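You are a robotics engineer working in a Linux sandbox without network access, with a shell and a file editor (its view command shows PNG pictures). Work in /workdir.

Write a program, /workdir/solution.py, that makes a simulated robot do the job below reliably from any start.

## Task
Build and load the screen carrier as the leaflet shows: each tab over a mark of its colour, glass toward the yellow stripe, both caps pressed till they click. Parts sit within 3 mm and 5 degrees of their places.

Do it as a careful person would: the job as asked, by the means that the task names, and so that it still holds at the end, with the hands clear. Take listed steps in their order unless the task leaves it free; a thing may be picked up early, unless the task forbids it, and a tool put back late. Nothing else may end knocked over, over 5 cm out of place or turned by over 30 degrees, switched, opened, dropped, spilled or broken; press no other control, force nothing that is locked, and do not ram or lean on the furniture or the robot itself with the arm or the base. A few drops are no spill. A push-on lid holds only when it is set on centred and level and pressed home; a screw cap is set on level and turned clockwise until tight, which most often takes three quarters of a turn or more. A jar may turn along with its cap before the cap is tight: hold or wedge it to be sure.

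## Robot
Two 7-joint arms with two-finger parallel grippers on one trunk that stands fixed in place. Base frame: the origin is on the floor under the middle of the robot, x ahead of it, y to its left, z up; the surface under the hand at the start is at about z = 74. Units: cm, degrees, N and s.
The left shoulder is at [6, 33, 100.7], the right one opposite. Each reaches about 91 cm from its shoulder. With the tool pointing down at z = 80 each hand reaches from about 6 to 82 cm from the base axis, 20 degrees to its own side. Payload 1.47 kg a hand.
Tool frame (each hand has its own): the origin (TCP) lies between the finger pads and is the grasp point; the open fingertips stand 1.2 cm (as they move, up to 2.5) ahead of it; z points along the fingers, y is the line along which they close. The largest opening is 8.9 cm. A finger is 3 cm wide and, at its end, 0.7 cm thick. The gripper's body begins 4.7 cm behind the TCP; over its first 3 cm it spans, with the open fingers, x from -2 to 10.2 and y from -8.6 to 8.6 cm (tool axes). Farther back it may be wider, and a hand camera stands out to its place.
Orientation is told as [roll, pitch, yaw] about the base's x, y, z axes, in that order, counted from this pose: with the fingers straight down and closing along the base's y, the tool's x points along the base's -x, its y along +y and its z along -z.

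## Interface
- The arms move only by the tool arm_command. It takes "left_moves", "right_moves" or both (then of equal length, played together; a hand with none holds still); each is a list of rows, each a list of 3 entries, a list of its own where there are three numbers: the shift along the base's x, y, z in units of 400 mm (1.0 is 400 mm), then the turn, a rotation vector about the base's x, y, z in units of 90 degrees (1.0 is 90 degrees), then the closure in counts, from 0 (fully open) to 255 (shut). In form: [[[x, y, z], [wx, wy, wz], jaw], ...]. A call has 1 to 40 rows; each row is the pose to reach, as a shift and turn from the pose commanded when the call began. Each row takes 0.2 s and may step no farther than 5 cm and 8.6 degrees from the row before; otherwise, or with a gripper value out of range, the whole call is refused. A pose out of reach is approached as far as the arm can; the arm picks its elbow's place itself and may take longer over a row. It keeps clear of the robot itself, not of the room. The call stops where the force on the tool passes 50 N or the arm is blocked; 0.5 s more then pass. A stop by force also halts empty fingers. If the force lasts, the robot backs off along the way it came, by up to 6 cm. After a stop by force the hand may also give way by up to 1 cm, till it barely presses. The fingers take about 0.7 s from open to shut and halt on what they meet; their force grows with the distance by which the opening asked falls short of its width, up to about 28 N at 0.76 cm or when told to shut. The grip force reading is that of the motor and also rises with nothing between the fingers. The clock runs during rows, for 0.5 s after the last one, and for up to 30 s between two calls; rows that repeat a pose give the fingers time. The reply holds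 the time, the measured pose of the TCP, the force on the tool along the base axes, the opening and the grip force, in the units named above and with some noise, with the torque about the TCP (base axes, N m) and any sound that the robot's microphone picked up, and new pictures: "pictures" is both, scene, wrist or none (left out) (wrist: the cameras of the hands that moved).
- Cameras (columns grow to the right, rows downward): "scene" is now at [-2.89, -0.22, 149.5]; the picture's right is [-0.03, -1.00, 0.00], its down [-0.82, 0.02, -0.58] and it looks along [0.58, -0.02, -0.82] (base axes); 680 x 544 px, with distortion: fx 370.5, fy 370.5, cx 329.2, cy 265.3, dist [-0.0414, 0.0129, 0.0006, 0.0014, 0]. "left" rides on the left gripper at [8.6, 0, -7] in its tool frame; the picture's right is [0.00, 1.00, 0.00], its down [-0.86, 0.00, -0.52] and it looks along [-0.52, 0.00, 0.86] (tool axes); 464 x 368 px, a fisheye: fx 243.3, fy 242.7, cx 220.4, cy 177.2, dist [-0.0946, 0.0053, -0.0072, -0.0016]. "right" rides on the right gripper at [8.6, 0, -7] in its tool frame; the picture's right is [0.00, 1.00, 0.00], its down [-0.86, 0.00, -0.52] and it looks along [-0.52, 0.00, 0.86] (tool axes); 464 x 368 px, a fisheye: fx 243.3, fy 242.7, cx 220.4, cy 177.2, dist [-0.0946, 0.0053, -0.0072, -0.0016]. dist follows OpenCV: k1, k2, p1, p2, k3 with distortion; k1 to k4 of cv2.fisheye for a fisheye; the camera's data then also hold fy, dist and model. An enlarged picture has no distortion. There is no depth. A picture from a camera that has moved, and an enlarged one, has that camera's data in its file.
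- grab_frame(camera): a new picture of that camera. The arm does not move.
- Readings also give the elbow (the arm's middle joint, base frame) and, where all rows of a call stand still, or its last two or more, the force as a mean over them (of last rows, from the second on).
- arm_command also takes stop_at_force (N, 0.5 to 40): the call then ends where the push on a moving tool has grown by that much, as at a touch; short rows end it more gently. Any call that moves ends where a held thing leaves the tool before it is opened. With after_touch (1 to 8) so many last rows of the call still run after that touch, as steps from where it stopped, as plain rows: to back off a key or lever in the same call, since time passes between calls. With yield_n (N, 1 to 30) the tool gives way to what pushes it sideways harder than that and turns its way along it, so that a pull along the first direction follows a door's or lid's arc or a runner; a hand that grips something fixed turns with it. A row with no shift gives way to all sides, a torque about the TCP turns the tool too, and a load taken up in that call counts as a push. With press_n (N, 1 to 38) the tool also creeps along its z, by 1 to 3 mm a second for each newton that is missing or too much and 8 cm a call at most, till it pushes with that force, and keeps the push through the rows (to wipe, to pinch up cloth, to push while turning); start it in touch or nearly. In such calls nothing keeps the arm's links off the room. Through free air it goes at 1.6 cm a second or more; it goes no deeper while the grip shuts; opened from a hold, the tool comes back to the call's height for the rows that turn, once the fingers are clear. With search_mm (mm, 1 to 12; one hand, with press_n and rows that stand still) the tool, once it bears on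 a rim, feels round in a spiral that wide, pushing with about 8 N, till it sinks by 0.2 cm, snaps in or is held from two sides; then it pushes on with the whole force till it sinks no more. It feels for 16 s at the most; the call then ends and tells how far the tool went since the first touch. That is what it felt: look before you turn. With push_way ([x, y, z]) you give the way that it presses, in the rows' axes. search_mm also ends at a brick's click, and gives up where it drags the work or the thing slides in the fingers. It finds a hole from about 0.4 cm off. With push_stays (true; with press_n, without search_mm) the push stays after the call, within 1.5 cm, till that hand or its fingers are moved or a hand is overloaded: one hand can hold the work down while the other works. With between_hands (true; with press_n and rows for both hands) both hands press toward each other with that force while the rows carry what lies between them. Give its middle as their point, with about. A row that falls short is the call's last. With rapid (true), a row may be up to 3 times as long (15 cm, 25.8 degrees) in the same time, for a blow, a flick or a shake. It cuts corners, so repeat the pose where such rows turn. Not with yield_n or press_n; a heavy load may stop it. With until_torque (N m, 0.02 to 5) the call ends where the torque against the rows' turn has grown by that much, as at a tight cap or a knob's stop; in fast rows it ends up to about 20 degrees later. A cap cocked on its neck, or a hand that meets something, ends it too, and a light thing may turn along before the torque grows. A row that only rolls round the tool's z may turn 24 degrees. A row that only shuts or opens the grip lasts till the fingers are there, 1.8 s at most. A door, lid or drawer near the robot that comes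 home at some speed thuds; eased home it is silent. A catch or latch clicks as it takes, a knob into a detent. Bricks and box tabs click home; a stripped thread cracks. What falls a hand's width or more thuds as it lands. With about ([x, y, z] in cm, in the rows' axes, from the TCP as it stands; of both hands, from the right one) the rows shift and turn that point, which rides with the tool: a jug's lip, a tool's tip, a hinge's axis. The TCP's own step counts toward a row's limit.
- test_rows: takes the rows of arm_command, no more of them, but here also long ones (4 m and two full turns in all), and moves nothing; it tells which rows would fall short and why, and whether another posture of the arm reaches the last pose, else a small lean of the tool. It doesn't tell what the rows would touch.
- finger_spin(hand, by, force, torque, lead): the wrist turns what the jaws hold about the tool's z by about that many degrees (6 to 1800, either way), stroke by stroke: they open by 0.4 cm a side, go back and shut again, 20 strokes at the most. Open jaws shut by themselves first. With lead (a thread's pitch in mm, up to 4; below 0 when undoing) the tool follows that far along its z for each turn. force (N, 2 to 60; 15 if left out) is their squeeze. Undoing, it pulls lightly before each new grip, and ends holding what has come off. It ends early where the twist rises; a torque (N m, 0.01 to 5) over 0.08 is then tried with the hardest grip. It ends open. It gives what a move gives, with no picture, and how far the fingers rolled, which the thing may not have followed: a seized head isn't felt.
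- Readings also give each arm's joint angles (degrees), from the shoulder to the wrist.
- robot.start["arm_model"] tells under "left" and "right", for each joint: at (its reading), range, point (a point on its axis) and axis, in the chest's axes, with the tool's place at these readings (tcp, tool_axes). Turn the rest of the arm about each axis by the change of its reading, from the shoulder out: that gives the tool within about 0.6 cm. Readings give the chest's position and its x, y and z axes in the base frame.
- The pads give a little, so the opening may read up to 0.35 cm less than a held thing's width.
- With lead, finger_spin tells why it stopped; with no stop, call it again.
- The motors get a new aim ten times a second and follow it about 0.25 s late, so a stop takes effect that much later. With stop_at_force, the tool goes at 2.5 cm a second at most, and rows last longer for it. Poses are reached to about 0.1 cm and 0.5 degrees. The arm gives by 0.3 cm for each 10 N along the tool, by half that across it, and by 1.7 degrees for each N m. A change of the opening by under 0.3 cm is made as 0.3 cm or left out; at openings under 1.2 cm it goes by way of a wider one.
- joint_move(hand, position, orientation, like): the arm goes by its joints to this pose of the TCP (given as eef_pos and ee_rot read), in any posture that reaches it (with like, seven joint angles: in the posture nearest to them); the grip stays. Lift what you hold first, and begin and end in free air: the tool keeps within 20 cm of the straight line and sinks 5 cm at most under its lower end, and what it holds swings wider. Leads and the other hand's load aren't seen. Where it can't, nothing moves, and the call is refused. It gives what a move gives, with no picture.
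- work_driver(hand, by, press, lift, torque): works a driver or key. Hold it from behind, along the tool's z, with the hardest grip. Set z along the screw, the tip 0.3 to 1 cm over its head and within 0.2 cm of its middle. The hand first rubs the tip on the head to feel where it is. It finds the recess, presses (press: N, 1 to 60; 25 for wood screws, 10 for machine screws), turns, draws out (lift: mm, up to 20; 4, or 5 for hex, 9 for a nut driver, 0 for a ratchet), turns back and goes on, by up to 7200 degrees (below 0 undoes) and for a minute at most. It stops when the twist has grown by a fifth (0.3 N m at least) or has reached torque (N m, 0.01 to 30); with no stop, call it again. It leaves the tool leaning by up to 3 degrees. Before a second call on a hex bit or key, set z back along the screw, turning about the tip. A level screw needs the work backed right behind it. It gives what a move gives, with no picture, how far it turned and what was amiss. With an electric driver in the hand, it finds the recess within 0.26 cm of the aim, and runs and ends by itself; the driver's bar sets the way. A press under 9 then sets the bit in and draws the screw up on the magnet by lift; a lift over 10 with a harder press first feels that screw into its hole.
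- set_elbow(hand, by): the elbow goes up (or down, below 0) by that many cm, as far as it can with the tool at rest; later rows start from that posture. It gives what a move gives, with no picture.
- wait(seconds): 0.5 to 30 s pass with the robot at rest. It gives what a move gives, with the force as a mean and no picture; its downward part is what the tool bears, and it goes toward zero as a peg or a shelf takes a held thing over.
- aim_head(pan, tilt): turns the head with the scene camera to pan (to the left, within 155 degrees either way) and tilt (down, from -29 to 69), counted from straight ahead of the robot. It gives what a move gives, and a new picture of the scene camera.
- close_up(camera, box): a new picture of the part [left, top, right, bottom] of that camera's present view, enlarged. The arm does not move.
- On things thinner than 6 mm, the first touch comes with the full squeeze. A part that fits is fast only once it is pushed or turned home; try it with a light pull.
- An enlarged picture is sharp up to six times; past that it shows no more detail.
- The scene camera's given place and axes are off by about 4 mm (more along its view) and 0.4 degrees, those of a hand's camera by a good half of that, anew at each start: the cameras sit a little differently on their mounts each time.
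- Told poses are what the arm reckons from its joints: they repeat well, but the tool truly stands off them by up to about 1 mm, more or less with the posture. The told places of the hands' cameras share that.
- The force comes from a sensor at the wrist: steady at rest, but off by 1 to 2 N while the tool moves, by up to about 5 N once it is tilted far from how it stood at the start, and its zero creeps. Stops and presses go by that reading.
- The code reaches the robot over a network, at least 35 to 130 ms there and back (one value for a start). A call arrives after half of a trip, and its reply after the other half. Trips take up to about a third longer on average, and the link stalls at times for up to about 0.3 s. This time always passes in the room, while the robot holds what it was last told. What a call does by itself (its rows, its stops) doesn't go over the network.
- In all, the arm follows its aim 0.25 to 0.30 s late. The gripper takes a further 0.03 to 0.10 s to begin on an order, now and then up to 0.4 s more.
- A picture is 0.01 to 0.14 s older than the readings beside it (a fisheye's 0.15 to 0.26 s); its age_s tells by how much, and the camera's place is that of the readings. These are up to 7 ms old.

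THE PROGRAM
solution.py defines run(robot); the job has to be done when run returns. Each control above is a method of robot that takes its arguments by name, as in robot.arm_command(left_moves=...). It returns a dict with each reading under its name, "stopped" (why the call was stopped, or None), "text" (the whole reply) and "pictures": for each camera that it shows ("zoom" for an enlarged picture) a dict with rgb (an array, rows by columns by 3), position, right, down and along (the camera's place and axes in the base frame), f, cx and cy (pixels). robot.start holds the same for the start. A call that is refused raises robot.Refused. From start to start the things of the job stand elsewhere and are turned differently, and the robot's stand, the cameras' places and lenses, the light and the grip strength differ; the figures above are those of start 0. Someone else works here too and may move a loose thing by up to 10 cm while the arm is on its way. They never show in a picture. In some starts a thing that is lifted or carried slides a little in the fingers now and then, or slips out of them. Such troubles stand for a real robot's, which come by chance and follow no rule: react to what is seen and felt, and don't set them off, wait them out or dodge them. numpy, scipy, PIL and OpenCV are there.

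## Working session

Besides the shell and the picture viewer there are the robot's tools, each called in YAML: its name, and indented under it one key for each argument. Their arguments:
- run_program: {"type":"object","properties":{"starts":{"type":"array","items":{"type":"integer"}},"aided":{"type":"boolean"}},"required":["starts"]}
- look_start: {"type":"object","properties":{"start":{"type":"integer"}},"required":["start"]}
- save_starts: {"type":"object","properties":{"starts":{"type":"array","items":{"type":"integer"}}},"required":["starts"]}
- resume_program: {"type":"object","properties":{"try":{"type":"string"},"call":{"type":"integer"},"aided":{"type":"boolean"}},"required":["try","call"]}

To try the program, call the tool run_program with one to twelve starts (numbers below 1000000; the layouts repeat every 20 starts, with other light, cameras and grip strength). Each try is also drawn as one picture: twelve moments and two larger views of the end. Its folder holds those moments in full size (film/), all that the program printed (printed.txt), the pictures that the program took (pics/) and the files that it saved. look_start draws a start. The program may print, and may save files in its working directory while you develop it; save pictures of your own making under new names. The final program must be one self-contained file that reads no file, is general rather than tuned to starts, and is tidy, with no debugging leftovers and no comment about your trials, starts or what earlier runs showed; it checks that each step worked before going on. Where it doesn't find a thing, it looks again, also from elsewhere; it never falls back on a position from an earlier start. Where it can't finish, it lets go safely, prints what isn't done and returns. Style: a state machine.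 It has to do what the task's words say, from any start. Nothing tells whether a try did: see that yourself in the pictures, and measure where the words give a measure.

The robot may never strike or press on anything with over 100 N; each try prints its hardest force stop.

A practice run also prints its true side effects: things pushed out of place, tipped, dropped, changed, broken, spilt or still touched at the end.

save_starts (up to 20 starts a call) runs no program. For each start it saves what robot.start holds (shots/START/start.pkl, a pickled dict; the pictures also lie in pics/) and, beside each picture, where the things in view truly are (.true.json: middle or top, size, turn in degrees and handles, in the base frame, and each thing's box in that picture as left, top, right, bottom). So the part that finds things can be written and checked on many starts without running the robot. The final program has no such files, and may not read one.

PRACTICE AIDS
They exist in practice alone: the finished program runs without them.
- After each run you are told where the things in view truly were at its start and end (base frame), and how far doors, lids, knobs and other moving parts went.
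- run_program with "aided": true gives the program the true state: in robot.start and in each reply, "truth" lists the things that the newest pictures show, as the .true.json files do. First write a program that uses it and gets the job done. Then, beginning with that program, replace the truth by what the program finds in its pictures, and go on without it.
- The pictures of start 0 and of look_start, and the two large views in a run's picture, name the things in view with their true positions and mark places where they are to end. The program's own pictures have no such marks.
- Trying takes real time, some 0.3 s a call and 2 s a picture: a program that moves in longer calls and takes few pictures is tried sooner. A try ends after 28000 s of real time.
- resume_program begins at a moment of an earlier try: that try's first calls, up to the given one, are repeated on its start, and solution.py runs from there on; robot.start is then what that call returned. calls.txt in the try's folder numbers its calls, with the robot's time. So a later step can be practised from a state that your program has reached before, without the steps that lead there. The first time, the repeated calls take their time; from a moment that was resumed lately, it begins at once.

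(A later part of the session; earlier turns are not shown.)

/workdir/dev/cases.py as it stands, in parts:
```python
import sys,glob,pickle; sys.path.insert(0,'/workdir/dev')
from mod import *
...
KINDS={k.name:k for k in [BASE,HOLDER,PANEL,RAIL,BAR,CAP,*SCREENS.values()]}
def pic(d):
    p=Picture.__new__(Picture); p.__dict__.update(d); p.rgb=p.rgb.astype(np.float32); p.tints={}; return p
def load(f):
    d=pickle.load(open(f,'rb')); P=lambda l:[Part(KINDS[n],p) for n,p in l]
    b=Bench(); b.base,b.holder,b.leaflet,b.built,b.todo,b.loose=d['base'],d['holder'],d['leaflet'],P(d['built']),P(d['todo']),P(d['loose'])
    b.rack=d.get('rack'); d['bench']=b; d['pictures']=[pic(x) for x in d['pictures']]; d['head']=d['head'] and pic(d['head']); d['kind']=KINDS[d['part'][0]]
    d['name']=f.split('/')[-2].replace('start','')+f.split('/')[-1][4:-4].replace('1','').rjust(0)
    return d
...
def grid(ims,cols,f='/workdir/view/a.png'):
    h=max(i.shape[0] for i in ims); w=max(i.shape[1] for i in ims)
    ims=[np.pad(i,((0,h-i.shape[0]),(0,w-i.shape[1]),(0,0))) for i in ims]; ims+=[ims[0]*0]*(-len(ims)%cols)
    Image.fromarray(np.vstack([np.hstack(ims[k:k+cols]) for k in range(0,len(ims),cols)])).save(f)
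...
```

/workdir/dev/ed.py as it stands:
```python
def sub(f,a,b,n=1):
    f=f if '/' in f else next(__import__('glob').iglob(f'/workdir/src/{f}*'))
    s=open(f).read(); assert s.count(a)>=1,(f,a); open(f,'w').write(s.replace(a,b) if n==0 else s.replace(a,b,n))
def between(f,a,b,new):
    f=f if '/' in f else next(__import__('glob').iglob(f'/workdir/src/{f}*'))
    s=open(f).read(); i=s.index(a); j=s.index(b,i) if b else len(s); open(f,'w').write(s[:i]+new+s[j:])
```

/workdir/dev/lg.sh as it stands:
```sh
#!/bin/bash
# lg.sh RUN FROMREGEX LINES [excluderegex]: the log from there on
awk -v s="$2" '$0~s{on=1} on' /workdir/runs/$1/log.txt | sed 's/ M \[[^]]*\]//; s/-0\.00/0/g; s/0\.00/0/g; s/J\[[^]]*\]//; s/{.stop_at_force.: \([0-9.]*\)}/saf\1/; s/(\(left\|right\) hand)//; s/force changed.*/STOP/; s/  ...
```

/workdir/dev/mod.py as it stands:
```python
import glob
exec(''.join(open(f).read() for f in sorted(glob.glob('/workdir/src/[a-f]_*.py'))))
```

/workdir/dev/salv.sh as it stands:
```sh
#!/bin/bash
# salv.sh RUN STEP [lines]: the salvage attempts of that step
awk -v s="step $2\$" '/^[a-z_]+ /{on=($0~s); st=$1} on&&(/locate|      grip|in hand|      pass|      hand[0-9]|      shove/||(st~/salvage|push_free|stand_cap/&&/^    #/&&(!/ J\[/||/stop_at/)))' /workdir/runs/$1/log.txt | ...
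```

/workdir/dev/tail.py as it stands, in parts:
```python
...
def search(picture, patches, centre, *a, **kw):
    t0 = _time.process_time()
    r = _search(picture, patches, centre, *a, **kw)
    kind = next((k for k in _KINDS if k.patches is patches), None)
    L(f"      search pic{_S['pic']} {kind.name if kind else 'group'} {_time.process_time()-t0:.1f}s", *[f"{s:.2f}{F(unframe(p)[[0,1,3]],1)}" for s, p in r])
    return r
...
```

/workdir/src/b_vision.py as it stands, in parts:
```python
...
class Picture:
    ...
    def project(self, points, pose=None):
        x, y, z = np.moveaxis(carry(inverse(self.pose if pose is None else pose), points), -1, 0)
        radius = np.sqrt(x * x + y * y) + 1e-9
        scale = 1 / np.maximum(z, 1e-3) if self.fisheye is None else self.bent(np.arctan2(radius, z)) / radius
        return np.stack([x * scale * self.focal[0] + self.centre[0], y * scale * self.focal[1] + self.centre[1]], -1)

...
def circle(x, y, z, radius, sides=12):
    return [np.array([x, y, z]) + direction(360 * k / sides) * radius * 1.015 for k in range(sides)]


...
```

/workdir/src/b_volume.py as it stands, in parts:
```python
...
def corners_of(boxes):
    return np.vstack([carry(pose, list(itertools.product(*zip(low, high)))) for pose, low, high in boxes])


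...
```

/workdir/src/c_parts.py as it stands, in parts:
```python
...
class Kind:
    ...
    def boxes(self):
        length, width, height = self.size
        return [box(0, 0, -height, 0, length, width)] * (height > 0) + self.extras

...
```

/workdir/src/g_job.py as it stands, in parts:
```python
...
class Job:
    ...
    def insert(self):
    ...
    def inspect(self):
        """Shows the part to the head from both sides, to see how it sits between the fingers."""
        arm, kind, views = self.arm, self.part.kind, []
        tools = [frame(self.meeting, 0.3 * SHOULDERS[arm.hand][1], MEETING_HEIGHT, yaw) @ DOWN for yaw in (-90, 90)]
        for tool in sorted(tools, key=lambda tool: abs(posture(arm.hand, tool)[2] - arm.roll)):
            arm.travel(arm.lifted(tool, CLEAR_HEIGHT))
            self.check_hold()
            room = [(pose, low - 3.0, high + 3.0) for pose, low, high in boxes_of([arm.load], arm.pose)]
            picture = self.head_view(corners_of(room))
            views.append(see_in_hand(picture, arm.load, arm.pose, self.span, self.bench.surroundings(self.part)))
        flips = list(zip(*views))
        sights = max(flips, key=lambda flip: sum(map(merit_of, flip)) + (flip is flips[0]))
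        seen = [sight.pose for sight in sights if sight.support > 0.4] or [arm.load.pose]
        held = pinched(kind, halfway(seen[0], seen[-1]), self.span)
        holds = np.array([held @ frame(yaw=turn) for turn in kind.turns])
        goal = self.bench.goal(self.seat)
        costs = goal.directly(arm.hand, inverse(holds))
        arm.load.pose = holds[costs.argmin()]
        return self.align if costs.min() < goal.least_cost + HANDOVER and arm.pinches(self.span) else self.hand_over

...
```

```bash
cd /workdir && cat > dev/handshow.py <<'E'
import sys; sys.path.insert(0,'/workdir/dev')
from cases import *
ims=[]
for a in sys.argv[1:]:
    r,cs=a.split(':')
    for c in cs.split(','):
        d=pickle.load(open(f'/workdir/runs/{r}/hand{c}.pkl','rb')); p=pic(d['picture']); kind=KINDS[d['kind']]
        im=d['picture']['rgb'].copy()
        for x,y in p.project(corners_of([(d['tool']@d['found'][0],*kind.boxes[0])])): cv2.circle(im,(int(x),int(y)),3,(255,0,0),-1)
        s=320/max(im.shape[:2]); im=cv2.resize(im,None,fx=s,fy=s,interpolation=cv2.INTER_AREA); cv2.putText(im,c,(4,16),0,.6,(255,0,255),2); ims.append(im)
grid(ims,4)
E
python dev/handshow.py 041_start74:1,2,3,4; bash dev/lg.sh 041_start74 "STATE 11" 60 "#\|^!!\|^insert\|^align\|group\|^inspect\|^hand_over" | sed -n 7,30p
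```

```text
INJECT drop at row 14 of 26
recover keeper bar step 11
 locate case1 sup 0.87 of 496 at [59.0 24.3 76.6 93.0 -0.1 -32.7] truth [0.10 0.10 -0.19] tilt 0 own 33
salvage keeper bar step 11
 grip left c2.6 span 2.4 ov 0.0 tip [-2.4 0.2 -0.8] dir [0.0 0.4 -0.9] at [59.10 21.90 78.30] [0.1 0.0 -1.0]
 shove ways [0 0 5] [-1 -0 5] [1 0 2] [-0 -1 2]
 hand1 0.53/102 moved [-2.1 0.0 -0.0 0.0 0.2 -0.1] truth [2.25 0.02 -0.18] 0.1
 hand2 0.48/103 moved [-0.0 0.0 -0.2 -0.1 0.3 0.4] truth [-0.05 -0.02 -0.07] 0.2
 in hand [-1.3 -0.0 1.7 180.0 0.0 0.0] truth [1.01 -0.01 -0.14] 0.1 -> hand_over
 pass c6.7 tip [-10.1 0.0 -0.5] dir [1.0 0.0 -0.0] A [0.1 -0.7 -0.7] B [55.28 -9.20 114.62] [0.1 0.7 -0.7]
 MISS
 hand3 0.50/103 moved [-1.6 0.0 0.1 0.0 -0.2 -0.1] truth [2.81 0.03 -0.23] -0.0
 hand4 0.62/103 moved [1.1 0.0 -0.1 -0.2 -0.0 0.6] truth [-0.08 -0.02 -0.07] 0.1
 in hand [-1.0 0.0 1.7 180.0 -0.1 0.0] truth [1.24 0 -0.14] -0.1 -> hand_over
 pass c6.7 tip [-10.1 0.0 -0.5] dir [1.0 0.0 -0.0] A [0.1 -0.7 -0.7] B [55.28 -9.20 114.62] [0.1 0.7 -0.7]
 MISS
 hand5 0.50/104 moved [-1.8 -0.0 0.0 0.0 -0.1 -0.0] truth [3.26 -0.01 -0.16] -0.0
 hand6 0.64/103 moved [1.3 0.0 -0.1 -0.1 0.2 0.7] truth [-0.04 -0.01 -0.05] 0.3
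 in hand [-0.8 -0.0 1.7 180.0 -0.0 0.0] truth [1.51 0.01 -0.10] 0.2 -> hand_over
 pass c6.7 tip [-10.1 0.0 -0.5] dir [1.0 0.0 -0.0] A [0.1 -0.7 -0.7] B [55.28 -9.20 114.62] [0.1 0.7 -0.7]
 MISS
 hand7 0.40/95 moved [1.6 -0.0 -0.3 -0.0 -2.2 -0.0] truth [0.06 -0.03 0.19] 0.1
 hand8 0.67/103 moved [1.5 0.0 -0.1 -0.2 0.1 0.7] truth [-0.10 -0.03 -0.05] 0.2
 in hand [-2.3 -0.0 1.8 180.0 0.1 0.0] truth [-0.10 -0.01 -0.05] 0.0 -> align
```

View /workdir/view/a.png

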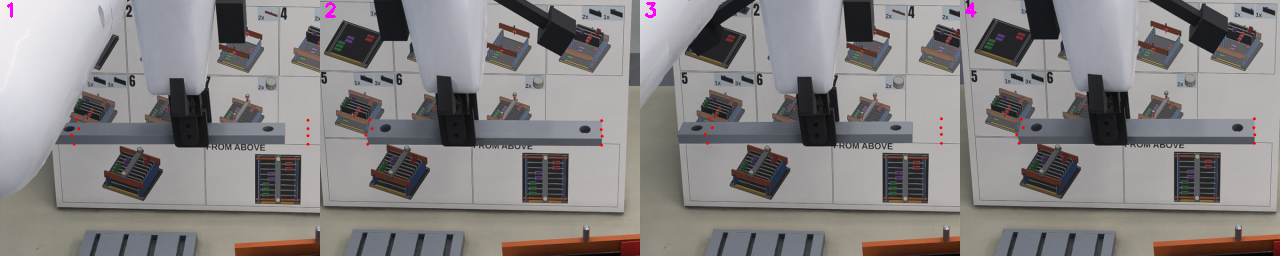

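```bash
cd /workdir && python - <<'E'
import sys; sys.path.insert(0,'dev')
from ed import *
sub('g_job','''        seen = [sight.pose for sight in sights if sight.support > 0.4] or [arm.load.pose]
''','''        least = max(0.4, 0.75 * max(sight.support for sight in sights))
        seen = [sight.pose for sight in sights if sight.support > least] or [arm.load.pose]
''')
E
bash dev/salv.sh 041_start74 12 200 | grep "locate\|grip" | cut -c1-125 | head -8;  bash dev/salv.sh 041_start74 12 20 | sed -n 3,14p | cut -c1-110; echo; bash dev/salv.sh 041_start91 13 50 | cut -c1-125 | grep -v " n1 "; cat dev/capshow.py | head -5; export OMP_NUM_THREADS=1; python dev/capshow.py 041_start74:2,3 041_start91:5,6,7,8
```

```text
 locate case2 sup 0.86 of 286 at [65.7 -45.7 74.0 7.4 -0.3 179.8] truth [-0.12 -0.05 0.04] tilt 180 own 180
 grip right c11.4 span 2.2 ov 0.0 tip [0.2 -0.8 -1.1] dir [0.2 -0.7 0.7] at [65.58 -46.71 76.82] [0.1 0.7 -0.7]
 locate case3 sup 0.84 of 275 at [67.7 -43.2 74.0 -153.0 -1.1 179.0] truth [3.05 -1.25 0.08] tilt 180 own 178
 grip right c11.3 span 2.2 ov 0.0 tip [-0.0 -0.8 -1.1] dir [-0.0 -0.7 0.7] at [67.35 -42.33 76.84] [0.3 -0.6 -0.7]
 locate case4 sup 0.82 of 296 at [71.6 -40.2 74.0 160.4 -0.9 179.1] truth [0.17 -0.01 0.04] tilt 180 own 179
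 grip right c11.1 span 2.2 ov 0.0 tip [-0.5 -0.5 -1.1] dir [-0.5 -0.5 0.7] at [71.16 -39.39 76.84] [0.3 -0.6 -0.7]
 locate case5 sup 0.82 of 292 at [76.3 -42.3 74.0 160.6 3.8 -178.1] truth [0.19 0.06 0.01] tilt 180 own 176
 grip right c11.6 span 2.2 ov 0.0 tip [-0.7 -0.4 -0.9] dir [-0.4 -0.3 0.9] at [75.86 -41.77 76.95] [0.4 -0.4 -0.8]
 #362 r n14 [65.65 -46.55 76.83] [0.2 44.9 -97.5] F [-0.4 1.0 -0.6] o 3.76 saf3.5 row 14 : STOP
 #363 r n2 [65.55 -46.69 76.88] [0.2 44.9 -97.5] F [0.4 1.2 -0.4] o 2.16 
 shove ways [0 0 2] [1 0 2] [-1 -1 2] [-0 -1 2]
 #364 r n4 [65.59 -46.73 78.90] [0.2 44.9 -97.5] F [0.0 0.7 -1.5] o 2.16 saf7.0 
 #365 r n12 [65.57 -46.73 84.88] [0.2 44.9 -97.5] F [-0.3 0.8 -1.7] o 2.16 saf7.0 
 #368 r n21 [65.50 -48.00 77.18] [-0.2 -50.0 60.2] F [-0.6 1.1 -1.5] o 2.16 saf3.0 row 6 : STOP
 #369 r n2 [65.50 -48.00 77.18] [-0.2 -50.0 60.2] F [-0.4 1.0 -2.2] o 4.16 
 #370 r n6 [63.56 -51.29 80.40] [-0.3 -50.0 60.2] F [-0.4 0.9 -2.2] o 4.16 
 locate case3 sup 0.84 of 275 at [67.7 -43.2 74.0 -153.0 -1.1 179.0] truth [3.05 -1.25 0.08] tilt 180 own 178
 grip right c11.3 span 2.2 ov 0.0 tip [-0.0 -0.8 -1.1] dir [-0.0 -0.7 0.7] at [67.35 -42.33 76.84] [0.3 -0.6 -
 #386 r n14 [67.38 -42.32 76.93] [1.5 43.9 117.9] F [-0.4 0.2 -0.5] o 3.72 saf3.5 row 14 : STOP
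 #387 r n2 [67.31 -42.21 76.99] [1.5 44.0 117.9] F [-0.2 0.3 -0.7] o 2.2 

 locate case5 sup 0.55 of 228 at [86.0 -7.2 77.8 2.7 -45.7 -60.3] truth [-7.13 -13.41 13.24] tilt 0 own 70
 locate case6 sup 0.46 of 209 at [85.4 -11.5 74.7 46.4 -52.8 29.5] truth [4.43 21.07 1.98] tilt 0 own 58
 locate case7 sup 0.58 of 401 at [86.4 -8.4 77.1 -4.7 12.3 96.0] truth [-19.86 3.56 -2.49] tilt 0 own 96
 grip right c12.6 span 2.2 ov 0.0 tip [0.3 -0.3 -0.9] dir [0.7 -0.7 -0.0] at [85.32 -7.58 78.93] [0.5 0.0 -0.8]
 #417 r n14 [84.39 -7.69 80.37] [32.6 5.6 -95.9] F [0.6 0.3 -0.5] o 3.67 saf3.5 row 11 : STOP
 #418 r n2 [84.38 -7.64 80.37] [32.6 5.7 -95.9] F [0.8 0.5 -0.3] o 3.73 
 #419 r n10 [81.57 -7.85 84.45] [32.6 5.7 -95.9] F [0.8 0.3 -0.4] o 3.67 saf9.0 
 locate case8 sup 0.39 of 138 at [87.0 -1.9 76.5 -3.9 0.3 -5.6] truth [-18.73 -4.04 9.02] tilt 0 own 6
 locate case9 sup 0.53 of 541 at [86.8 -8.3 76.5 17.0 27.5 106.0] truth [-18.67 -2.67 -8.44] tilt 0 own 104
 grip right c13.8 span 2.2 ov 0.0 tip [-0.0 0.0 -0.0] dir [0.8 -0.2 0.5] at [85.07 -7.69 78.25] [0.7 -0.2 -0.7]
 #447 r n14 [84.25 -7.47 79.03] [-45.3 6.9 78.2] F [0.9 0.0 -0.5] o 3.67 saf3.5 row 12 : STOP
 #448 r n2 [84.25 -7.45 79.07] [-45.3 6.9 78.2] F [1.0 -0.1 -0.5] o 3.67 
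 #449 r n10 [80.88 -6.31 82.53] [-45.3 6.9 78.2] F [0.7 -0.3 -0.3] o 3.67 saf9.0 
 locate case10 sup 0.53 of 313 at [88.1 17.7 75.7 -120.0 -21.9 112.5] truth [30.14 0.69 7.63] tilt 0 own 111
 grip left c7.2 span 2.2 ov 0.0 tip [-0.1 -0.5 -0.3] dir [-0.2 -0.9 -0.3] at [87.28 18.30 77.27] [0.5 -0.3 -0.8]
 #465 l n14 [86.84 18.68 78.04] [9.7 35.6 161.3] F [-0.3 -0.7 0.9] o 3.67 saf3.5 row 13 : STOP
 #466 l n2 [86.78 18.64 78.04] [9.7 35.7 161.3] F [-0.3 -0.5 1.1] o 3.67 
 #467 l n11 [84.32 20.28 82.11] [9.7 35.7 161.4] F [-0.1 -0.6 0.8] o 3.67 saf9.0 
 locate case11 sup 0 of 0 at [50.0 -8.9 86.0 15.6 0.0 0.0] truth [18.81 -0.08 -0.05] tilt 0 own 0
 locate case12 sup 0.61 of 384 at [91.2 23.3 73.8 -96.8 0.7 -107.4] truth [29.63 -5.17 -21.44] tilt 0 own 107
 grip left c106.8 span 2.2 ov 6.0 tip [-0.2 -0.4 -0.2] dir [0.3 0.4 0.9] at [89.51 24.34 75.90] [0.7 -0.3 -0.7]
import sys; sys.path.insert(0,'/workdir/dev')
from cases import *
def tile(p,pose,size=160,dots=True,r=2.2):
    c=carry(pose,[(0,0,-.85)]); s=size/2/(r*p.focal[0]/norm(c[0]-p.pose[:3,3])); o=p.project(c)[0]
    im=cv2.warpAffine(p.rgb.astype(np.uint8),np.c_[np.eye(2)*s,size/2-s*o],(size,size),flags=cv2.INTER_CUBIC)
```

View /workdir/view/a.png

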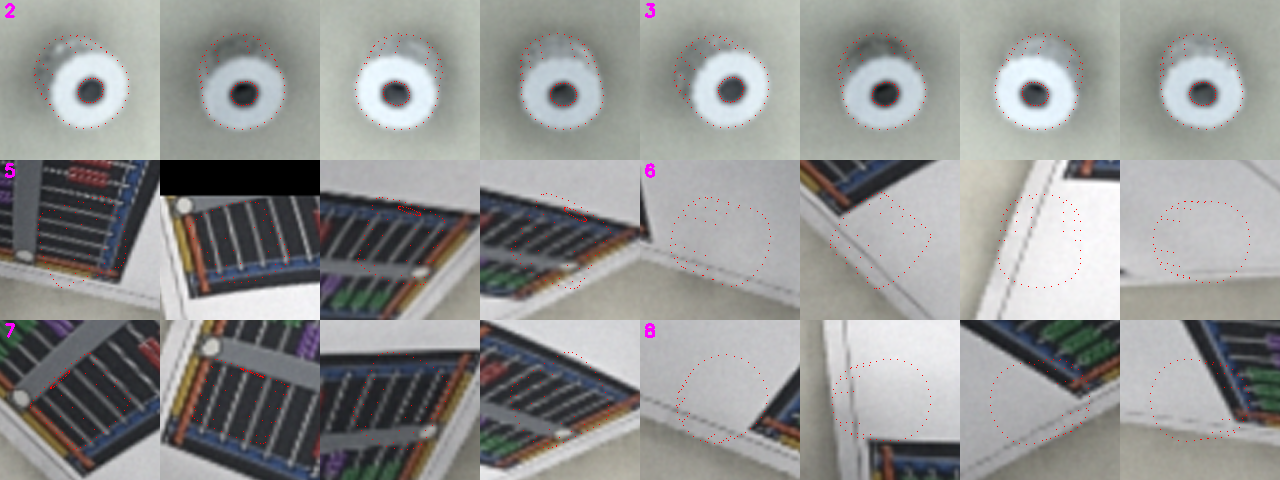

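```bash
cd /workdir && for s in 75 76; do grep -A100 "^recover cap" runs/041_start$s/log.txt | grep "locate" | cut -c1-130; grep -B1 "^recover cap" runs/041_start$s/log.txt | head -1 | cut -c1-60; done; cat > /tmp/v.py <<'E'
import sys; sys.path.insert(0,'/workdir/dev')
from cases import *
ims=[]
for r,c,xy in (('041_start75',3,(59.1,-10.5,77)),('041_start76',3,(58.3,-23.5,77))):
    d=load(f'/workdir/runs/{r}/case{c}.pkl')
    for p in d['pictures'][:3]:
        o=p.project(np.array([xy]))[0]; s=2.0
        ims.append(cv2.warpAffine(p.rgb.astype(np.uint8),np.c_[np.eye(2)*s,130-s*o],(260,260),flags=cv2.INTER_CUBIC))
    z=sorted(glob.glob(f'/workdir/runs/{r}/pics/*zoom*.png'))[-2]; im=np.array(Image.open(z))[...,:3]; s=260/im.shape[0]; ims.append(cv2.resize(im,None,fx=s,fy=s,interpolation=cv2.INTER_AREA)[:260,:400])
grid(ims,4)
E
python /tmp/v.py; sed -n '/^HUES/,/^class Fit/p' src/b_vision.py | grep -n "def tint" -A34 | cut -d- -f2-
```

```text
      locate case3 sup 0.48 of 137 at [84.7 32.7 74.1 63.7 62.5 73.7] truth [-24.77 -22.04 -8.29] tilt 0 own 83
      locate case4 sup 0.42 of 163 at [81.7 20.5 75.7 -1.2 -4.4 7.6] truth [-12.61 -14.60 13.24] tilt 0 own 9
      locate case5 sup 0.49 of 500 at [84.8 32.7 74.8 119.5 55.5 132.1] truth [-17.59 -24.55 -15.32] tilt 0 own 112
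      locate case6 sup 0.41 of 485 at [84.7 31.8 75.0 124.7 72.2 144.2] truth [-13.52 -28.97 -8.85] tilt 0 own 104
    #411 t786 r n16 [56.86 -6.91 90.39] [-0.2 0.1 75.6] F [0
      locate case3 sup 0.40 of 134 at [41.1 -20.6 75.4 -55.4 0.6 1.6] truth [12.13 12.57 2.24] tilt 0 own 2
      locate case4 sup 0.41 of 196 at [46.2 -26.8 89.6 -44.1 14.2 13.3] truth [9.29 8.09 -12.04] tilt 0 own 19
      locate case5 sup 0.41 of 323 at [41.4 -18.7 76.0 -74.4 5.6 -11.4] truth [9.02 14.31 5.65] tilt 0 own 13
      locate case6 sup 0.43 of 246 at [40.3 -19.1 74.7 -3.9 3.6 23.9] truth [18.10 -1.51 5.27] tilt 0 own 24
    #412 t812 r n16 [56.29 -20.45 90.41] [0.3 -0.3 136.9] F 
72:    def tint(self, name):
        """For each pixel, from 0 to 1, how much it has of this colour."""
        if name not in self.tints:
            smooth = cv2.GaussianBlur(self.rgb, (0, 0), 0.8)
            hue, saturation, value = cv2.split(cv2.cvtColor(smooth / 255, cv2.COLOR_RGB2HSV))
            if name in HUES:
                middle, width = HUES[name]
                tint = (ramp(np.abs(wrap(hue - middle)), 1.6 * width, width)
                        * ramp(saturation, 0.28, 0.42) * ramp(saturation * value, 0.04, 0.08))
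            elif name == "plain":
                tint = ramp(sum(map(self.tint, ("table", *HUES))), 1.0, 0.0)
            elif name == "black":
                tint = self.tint("dim") * self.tint("plain")
            else:
                tint = self.neutral_tint(name, smooth + 1, (saturation < 0.35) & (value > 0.25))
            self.tints[name] = tint.astype(np.float32)
        return self.tints[name]

    @staticmethod
    def neutral_tint(name, rgb, pale):
        """Greys are told apart by how their brightness and blueness differ from the table's."""
        logs = np.log(rgb)
        bright = logs.mean(-1)
        blue = cv2.GaussianBlur(logs[..., 2] - logs[..., :2].mean(-1), (0, 0), 1.0)
        table = pale & (blue < np.percentile(blue[pale], 15) + 0.04)
        blue = blue - np.median(blue[table])
        table = pale & (np.abs(blue) < 0.05)
        level = np.median(bright[table])
        table &= bright > level - 0.55
        nearby = cv2.GaussianBlur(np.float32(table), (0, 0), 25) + 1e-3
        bright = bright - level - cv2.GaussianBlur(np.float32(table * (bright - level)), (0, 0), 25) / nearby
        return {"table": ramp(np.abs(blue), 0.11, 0.06) * ramp(np.abs(bright + 0.1), 0.45, 0.3),
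                "grey": ramp(np.abs(blue - 0.2), 0.13, 0.08) * ramp(np.abs(bright + 0.15), 0.55, 0.4),
                "white": ramp(bright, 0.07, 0.17),
                "dim": ramp(bright, -0.15, -0.4),
```

View /workdir/view/a.png

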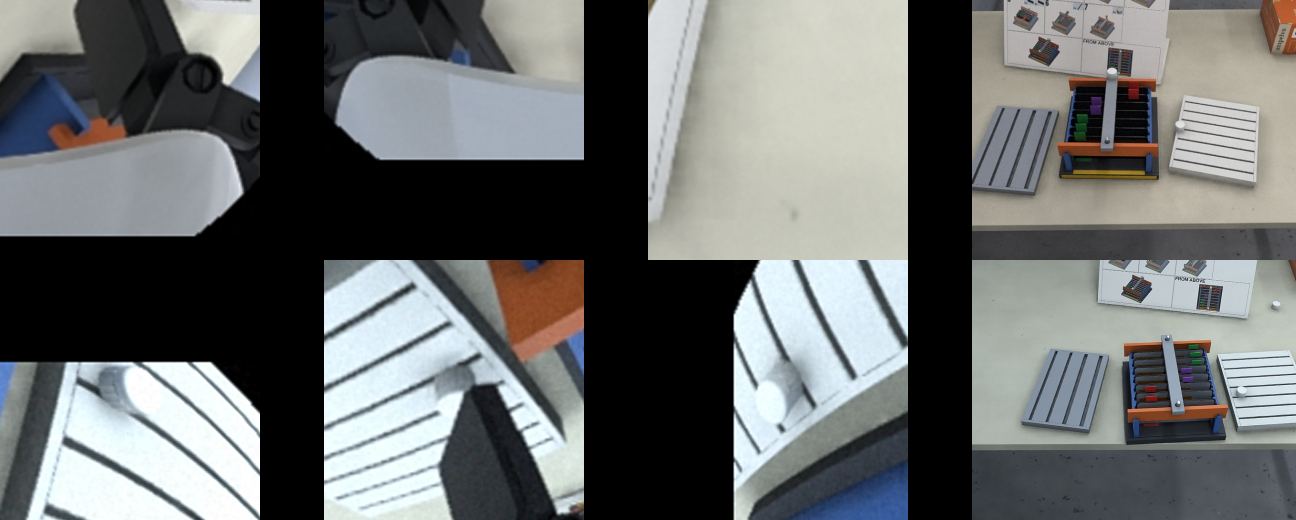

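```bash
cd /workdir && cat > dev/hazard.py <<'E'
import glob,re,collections
reach=collections.Counter(); drops=collections.Counter(); per=[]
for f in sorted(glob.glob('/workdir/runs/*/log.txt')):
    t=open(f).read(); step=None; seen=set(); d=[]; state=''
    for l in t.split('\n'):
        if m:=re.match(r'([a-z_]+) .*step (\d+)',l):
            state,step=m[1],int(m[2])
            if state=='align': seen.add(step)
        if 'left the tool' in l and state in('align','grasp','insert','inspect','hand_over'): drops[step]+=1; d.append((step,state[:3],re.search(r't(\d+)',l)[1]))
    reach.update(seen)
    if d: per.append(f"{f.split('/')[-2].replace('start','')}:{max(seen,default=0)}:"+','.join(f'{a}{b}@{c}' for a,b,c in d))
print([(s,drops[s],reach[s]) for s in range(14)]); print(' '.join(per))
E
python dev/hazard.py
```

```text
[(0, 1, 80), (1, 1, 72), (2, 1, 66), (3, 2, 62), (4, 1, 57), (5, 0, 49), (6, 1, 49), (7, 2, 43), (8, 1, 40), (9, 3, 36), (10, 1, 34), (11, 2, 30), (12, 0, 31), (13, 0, 23)]
016_14:5:0ali@100 018_12:7:7ali@350 018_3:10:10ali@394 021_2:5:6gra@286 023_45:13:9ali@366 023_48:12:2ali@160,3ali@322 023_49:12:7ali@385 028_48:8:8ali@577 028_51:12:11ali@508 031_62:7:1ali@126 041_75:13:9ali@388,11ali@578 041_76:12:3ali@217 041_91:13:4gra@252,9ali@469
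```

```bash
cd /workdir && ls && wc -l src/*.py && cat build.sh && cat dev/tail.py
```

```text
backup
build.sh
dev
pics
runs
shots
solution.py
src
start0
view
   133 src/a_geometry.py
   327 src/b_vision.py
   120 src/b_volume.py
   272 src/c_parts.py
   259 src/d_arm.py
   201 src/e_plan.py
   239 src/e_rescue.py
   217 src/f_bench.py
   190 src/f_fallen.py
   501 src/g_job.py
  2459 total
#!/bin/bash
cd /workdir
python -c "
import glob
open('solution.py','w').write('\\n\\n\\n'.join(open(f).read().strip() for f in sorted(glob.glob('src/[a-z]_*.py')))+'\\n')"
[ "$1" = final ] || cat dev/tail.py >> solution.py
python -m py_compile solution.py && rm -rf __pycache__ && wc -l solution.py

STATES_DEV = "find_base calibrate survey choose find_part find_screen grasp align insert secure release check finish slide_base slide_holder arrange recover drag_holder press_top inspect salvage hand_over stand_cap push_free".split()

# ======================= development logging
import sys as _sys, time as _time, os as _os, pickle as _pickle
_LOG = open("log.txt", "w")
_S = {"n": 0, "pic": 0, "job": None, "truth": None, "k": 0}
def L(*a):
    _LOG.write(" ".join(str(x) for x in a) + "\n"); _LOG.flush()
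def F(v, n=2):
    return "[" + " ".join(f"{x:.{n}f}" for x in np.ravel(v)) + "]"
_call = Link.call
def call(self, control, **a):
    try: r = _call(self, control, **a)
    except self.robot.Refused as e:
        L("    REFUSED", control, str(e)[:300]); raise
    _S["n"] += 1
    if r.get("pictures"): _S["pic"] = _S["n"]
    hand = next((h for h in SHOULDERS if f"{h}_moves" in a), None)
    if hand:
        g = lambda k: r[f"{hand}_{k}"]
        extra = {k: v for k, v in a.items() if not k.endswith("_moves")}
        snd = [l for l in r["text"].split("\n") if any(w in l.lower() for w in ("sound", "click", "thud", "heard", "micro", "search", "felt", "touch", "sank"))]
        L(f"    #{_S['n']} t{r['time']:.0f} {hand[0]} n{len(a[hand+'_moves'])}", F(g("eef_pos")), F(g("ee_rot"), 1), "F", F(g("wrist_force"), 1), "M", F(g("moment")), "o", g("opening"), ("J" + F(g("joint angles"), 0)) if len(a[hand+'_moves']) > 9 or "out of reach" in r["text"] else "", "OOR" * ("out of reach" in r["text"]), extra or "", (r["stopped"] or "").replace("stopped in ","").replace("the force on the tool","force")[:70], snd or "")
    elif control not in ("grab_frame", "close_up"):
        L(f"    #{_S['n']} {control}", a, r.get("stopped") or "", *([f"t{r['time']:.0f}", F(r[a['hand']+'_eef_pos']), "J" + F(r[a['hand']+'_joint angles'], 0)] if "hand" in a else []))
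    if r.get("pictures") and r.get("truth"):
        _S["truth"] = r["truth"]; _S.setdefault("all", {})[_S["n"]] = r["truth"]
        j = _S["job"]
        if j is not None and j.load:
            k = j.seat.kind; p = j.arm.pose @ j.load.pose
            t = truth_near(k, p)
            if t: L("      held truth: rel", F(t[0]), "yaw", f"{t[1]:.1f}", "tilt", t[2], f"own {np.degrees(np.arccos(np.clip(p[2,2],-1,1))):.0f}")
    return r
Link.call = call
_NAMES = {"base": ("carrier base", 90, -0.8), "side panel": ("ribbed", 270, 3.3), "cross rail": ("notched", 0, 0.7), "keeper bar": ("keeper", 90, 0.5), "cap": ("cap", 0, 0.85), "screen holder": ("screen holder", 0, -1.1)}
for _c, _h in TAB_HEIGHTS.items(): _NAMES[f"{_c} screen"] = (_c, 180, (7.4 - _h) / 2)
def truth_near(kind, pose):
    name, dyaw, dz = _NAMES[kind.name]
    c = carry(pose, (0, 0, -dz))
    T = [t for t in _S["truth"] or [] if name in t["name"]]
    if not T: return None
    t = min(T, key=lambda t: np.linalg.norm(t["centre"] - c))
    return pose[:3, :3].T @ (t["centre"] - c), (t["yaw"] + dyaw - heading(pose) + 90) % 180 - 90, t["tilt"]
_KINDS = [BASE, HOLDER, PANEL, RAIL, BAR, CAP, *SCREENS.values()]
_fit = fit
def fit(pictures, edges, guess, freedom, reach=0.4, **kw):
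    picture = pictures[0]
    r = _fit(pictures, edges, guess, freedom, reach, **kw)
    if _S.get("quiet"): return r
    kind = next((k for k in _KINDS if k.edges is edges or k.__dict__.get('contour') is edges), None)
    t = kind and truth_near(kind, r.pose)
    _S["k"] += 1
    L(f"      fit{_S['k']} pic{_S['pic']} {kind.name if kind else 'group'} sup {r.support:.2f} of {r.visible} moved", F(unframe(inverse(guess) @ r.pose)), "at", F(unframe(r.pose)[:4]), f"truth {F(t[0])} {t[1]:.1f} tilt {t[2]}" if t else "")
    _pickle.dump(dict(pic=_S["pic"], cam=picture.pose, focal=picture.focal, centre=picture.centre, fisheye=picture.fisheye, blockers=list(picture.blockers), edges=edges, guess=guess, pose=r.pose, freedom=freedom, reach=reach, shape=picture.rgb.shape), _FITS); _FITS.flush()
    return r
_FITS = open("fits.pkl", "wb")
_see_load = see_load
def see_load(picture, kind, tool, held):
    _S["quiet"] = True; r = _see_load(picture, kind, tool, held); _S["quiet"] = False
    t = truth_near(kind, tool @ r)
    L("      load moved", F(unframe(inverse(held) @ r)), f"truth {F(t[0])} {t[1]:.1f} tilt {t[2]}" if t else "")
    return r
_see_panel = Bench.see_panel
def see_panel(self, picture, seat):
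    _S["quiet"] = True; r = _see_panel(self, picture, seat); _S["quiet"] = False
    t = truth_near(PANEL, r.pose)
    L(f"      panel sup {r.support:.2f} of {r.visible} off", F(unframe(inverse(self.base @ seat.pose) @ r.pose)[:2]), f"truth {F(t[0])} tilt {t[2]}" if t else "")
    return r
Bench.see_panel = see_panel
_search = search
def search(picture, patches, centre, *a, **kw):
    t0 = _time.process_time()
    r = _search(picture, patches, centre, *a, **kw)
    kind = next((k for k in _KINDS if k.patches is patches), None)
    L(f"      search pic{_S['pic']} {kind.name if kind else 'group'} {_time.process_time()-t0:.1f}s", *[f"{s:.2f}{F(unframe(p)[[0,1,3]],1)}" for s, p in r])
    return r
def _wrap_state(name):
    f = getattr(Job, name)
    def g(self):
        _S["job"] = self
        L(name, self.bench.todo[0].kind.name if self.bench.todo else "", f"step {len(self.bench.built)}")
        r = f(self)
        if name == "choose" and self.plan is not None: L("      plan", self.plan.hand, f"{self.plan.cost:.1f}", F(unframe(self.plan.grip @ DOWN), 1), F(unframe(self.plan.seat_grip @ DOWN), 1))
        if name == "calibrate": L("      cameras", *[F(unframe(a.camera_correction)) for a in self.arms.values()], F(unframe(self.bench.base)))
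        if name == 'arrange': L('      slide', F(self.slide), 'drag', F(self.drag))
        if name == "inspect" and self.load:
            t = truth_near(self.load.kind, self.arm.pose @ self.load.pose); L("      in hand", F(unframe(inverse(self.load.pose) @ DOWN), 1), "truth", t and F(t[0]), t and f"{t[1]:.1f}", "->", r.__name__)
        if name == "insert": L("      short", "ok" if r.__name__ == "release" else "STUCK")
        return r
    g.__name__ = name; setattr(Job, name, g)
import inspect as _inspect
for _n in STATES_DEV:
    if hasattr(Job, _n): _wrap_state(_n)
_again = Job.again
def again(self, state, reason, *a, **k):
    L("!! AGAIN", reason)
    return _again(self, state, reason, *a, **k)
Job.again = again



def _quiet(f):
    def g(*a, **k):
        q = _S.get("quiet"); _S["quiet"] = True
        try: return f(*a, **k)
        finally: _S["quiet"] = q
    return g
_locate = _quiet(locate)
def locate(pictures, kind, expected, things, *a):
    r = _locate(pictures, kind, expected, things, *a)
    _S["case"] = _S.get("case", 0) + 1
    j = _S["job"]; b = j.bench; P = lambda parts: [(p.kind.name, p.pose) for p in parts]
    _pickle.dump(dict(pictures=[_plain(p) for p in pictures], head=None, base=b.base, holder=b.holder, rack=b.rack, leaflet=b.leaflet, built=P(b.built), todo=P(b.todo),
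                      loose=P([p for p in b.loose if p is not j.part]), part=P([j.part])[0], seat=P([j.seat])[0], last_seen=expected[0], found=r and r.pose,
                      truth={k: v for k, v in _S["all"].items() if k > _S["n"] - 40}), open(f"case{_S['case']}.pkl", "wb"))
    t = r and truth_near(kind, r.pose)
    L(f"      locate case{_S['case']}", r and f"sup {r.support:.2f} of {r.visible} at {F(unframe(r.pose), 1)}", t and f"truth {F(t[0])} tilt {t[2]} own {np.degrees(np.arccos(np.clip(r.pose[2,2],-1,1))):.0f}")
    return r
_see_in_hand = _quiet(see_in_hand)
def see_in_hand(picture, load, tool, span, things):
    r = _see_in_hand(picture, load, tool, span, things)
    _S["hand"] = _S.get("hand", 0) + 1
    _pickle.dump(dict(picture=_plain(picture), kind=load.kind.name, held=load.pose, tool=tool, span=span, things=[(p.kind.name, p.pose) for p in things], found=[s.pose for s in r], truth=_S["truth"]), open(f"hand{_S['hand']}.pkl", "wb"))
    t = truth_near(load.kind, tool @ r[0].pose)
    L(f"      hand{_S['hand']}", *[f"{s.support:.2f}/{s.visible}" for s in r], "moved", F(unframe(inverse(load.pose) @ r[0].pose), 1), t and f"truth {F(t[0])} {t[1]:.1f}")
    return r
_plan_salvage, _plan_handover = plan_salvage, plan_handover
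def plan_salvage(goal, pose, *a):
    h, g = _plan_salvage(goal, pose, *a)
    if pose is not _S["job"].part.pose: return h, g
    L("      grip", h, f"c{g.costs:.1f} span {g.spans} ov {overlap(g.sweep(pose, (0, 2, 5)), a[0]):.1f} tip", F((g.tools @ (0, 0, 2.5, 1))[:3], 1), "dir", F(g.tools[:3, 2], 1), "at", F((pose @ g.tools)[:3, 3]), F((pose @ g.tools)[:3, 2], 1))
    return h, g
def plan_handover(goal, hand, load, span, *a):
    g, X = _plan_handover(goal, hand, load, span, *a)
    _pickle.dump((goal.kind.name, goal.pose, goal.obstacles, hand, load.pose, span, a), open(f"pass{_S['n']}.pkl", "wb"))
    L("      pass", f"c{g.costs:.1f} tip", F((g.tools @ (0, 0, 2.5, 1))[:3], 1), "dir", F(g.tools[:3, 2], 1), "A", F((X @ inverse(load.pose))[:3, 2], 1), "B", F((X @ g.tools)[:3, 3]), F((X @ g.tools)[:3, 2], 1))
    return g, X
_plan_push = plan_push
def plan_push(*a):
    s = _plan_push(*a)
    if s: L("      shove", s.hand, f"c{s.cost:.1f}", F(unframe(s.tool @ DOWN), 1), F(s.shift, 0))
    return s
_take = Job.take
def take(arm, tool, grip):
    r = _take(arm, tool, grip); j = _S["job"]
    if not r:
        L("      MISS")
        if j.load: j.head_view(tool[:3, 3] + np.array([(0, -14, -8), (0, 14, 18)]))
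    return r
Job.take = staticmethod(take)
_ways_out = ways_out
def ways_out(*a):
    w = _ways_out(*a); L("      shove ways", *[F(x[0], 0) for x in w[:12:3]]); return w
def _plain(p): return dict(rgb=p.rgb.astype(np.uint8), focal=p.focal, centre=p.centre, fisheye=p.fisheye, pose=p.pose, blockers=list(p.blockers))
_give_up = Job.give_up
def give_up(self, trouble):
    L("GIVE UP", trouble)
    return _give_up(self, trouble)
Job.give_up = give_up

# ---- injected drops
DROP_STEPS = lambda rng: [11, 12 + int(rng.integers(2))]
STOP_AFTER = 99
SEED = 0
TUMBLE = []
_travel, _init, _choose = Arm.travel, Job.__init__, Job.choose
def init(self, robot):
    _init(self, robot)
    _S["rng"] = np.random.default_rng(int(abs(sum(robot.start["left_eef_pos"]) * 1000 + sum(robot.start["right_eef_pos"]) * 37)) + sum(int(p["rgb"][::9, ::9].sum()) for p in robot.start["pictures"].values()) + SEED)
    _S["drops"] = list(DROP_STEPS(_S["rng"])); L("drops", _S["drops"])
Job.__init__ = init
Job.choose = lambda self: None if len(self.bench.built) >= STOP_AFTER else _choose(self)
def travel(self, tool, opening=None, clear=CLEAR_HEIGHT):
    j = _S["job"]
    if self.load and len(j.bench.built) in _S["drops"] and distance(tool, self.pose) > 5:
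        _S["drops"].remove(len(j.bench.built))
        poses = self.route(tool, clear)
        if TUMBLE: poses = steps([self.aim, raised(self.aim, 5), raised(self.aim, 8) @ frame(pitch=TUMBLE[0]), raised(self.aim, -1) @ frame(pitch=TUMBLE[0])], 3); TUMBLE.append(TUMBLE.pop(0)); poses += poses[-1:] * 3
        k = int(_S["rng"].integers(3, max(4, min(len(poses) - 2, 22))))
        if TUMBLE: k = len(poses) - 2
        rows = []
        for i, p in enumerate(poses[:k + 2]):
            turn = Rotation.from_matrix(p[:3, :3] @ self.aim[:3, :3].T).as_rotvec(degrees=True)
            rows.append([((p[:3, 3] - self.aim[:3, 3]) / 40).tolist(), (turn / 90).tolist(), SHUT if i < k else int(255 * (1 - (self.opening + 1.0) / 8.89))])
        L("INJECT drop at row", k, "of", len(poses))
        self.link.call("arm_command", **{f"{self.hand}_moves": rows})
        self.jaw, self.aim = rows[-1][2], self.pose
        raise Dropped
    return _travel(self, tool, opening, clear)
Arm.travel = travel


# ---- saved states, for resuming
import io as _io, base64 as _b64
_NAMED = {k.name: k for k in _KINDS + [RACK, LEAFLET]}
class _P(_pickle.Pickler):
    def persistent_id(self, o): return ("kind", o.name) if isinstance(o, Kind) else ("part", o.kind.name, o.pose) if isinstance(o, Part) else None
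class _U(_pickle.Unpickler):
    def persistent_load(self, p): return _NAMED[p[1]] if p[0] == "kind" else Part(_NAMED[p[1]], p[2])
_choose2 = Job.choose
def choose(self):
    f = f"state{len(self.bench.built)}.pkl"
    if not _os.path.exists(f):
        _P(open(f, "wb")).dump(dict(n=_S["n"], bench=vars(self.bench), scene=self.scene_correction, drag=self.drag, arms={h: (a.jaw, a.aim, a.camera_correction) for h, a in self.arms.items()}))
        L("STATE", len(self.bench.built), "call", _S["n"])
    return _choose2(self)
Job.choose = choose
RESUME = None
_find_base = Job.find_base
def find_base(self):
    global RESUME
    if not RESUME: return _find_base(self)
    d = _U(_io.BytesIO(_b64.b64decode(RESUME))).load(); RESUME = None
    vars(self.bench).update(d["bench"]); self.scene_correction, self.drag = d["scene"], d["drag"]; _S["n"] = d["n"]; _S["job"] = self
    for h, a in self.arms.items(): a.jaw, a.aim, a.camera_correction = d["arms"][h]
    if not DROPPED: return self.choose
    name, pose, last, _S["n"] = DROPPED
    self.seat = self.bench.todo[0]; self.part = min((p for p in self.bench.loose if p.kind.name == name), key=lambda p: distance(p.pose, np.array(pose)))
    self.part.pose = np.array(last)
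    for a in self.arms.values(): a.aim = a.pose; a.set_jaw(a.opening)
    self.arm = self.arms["right"]
    return self.recover
DROPPED = None
Job.find_base = find_base
```

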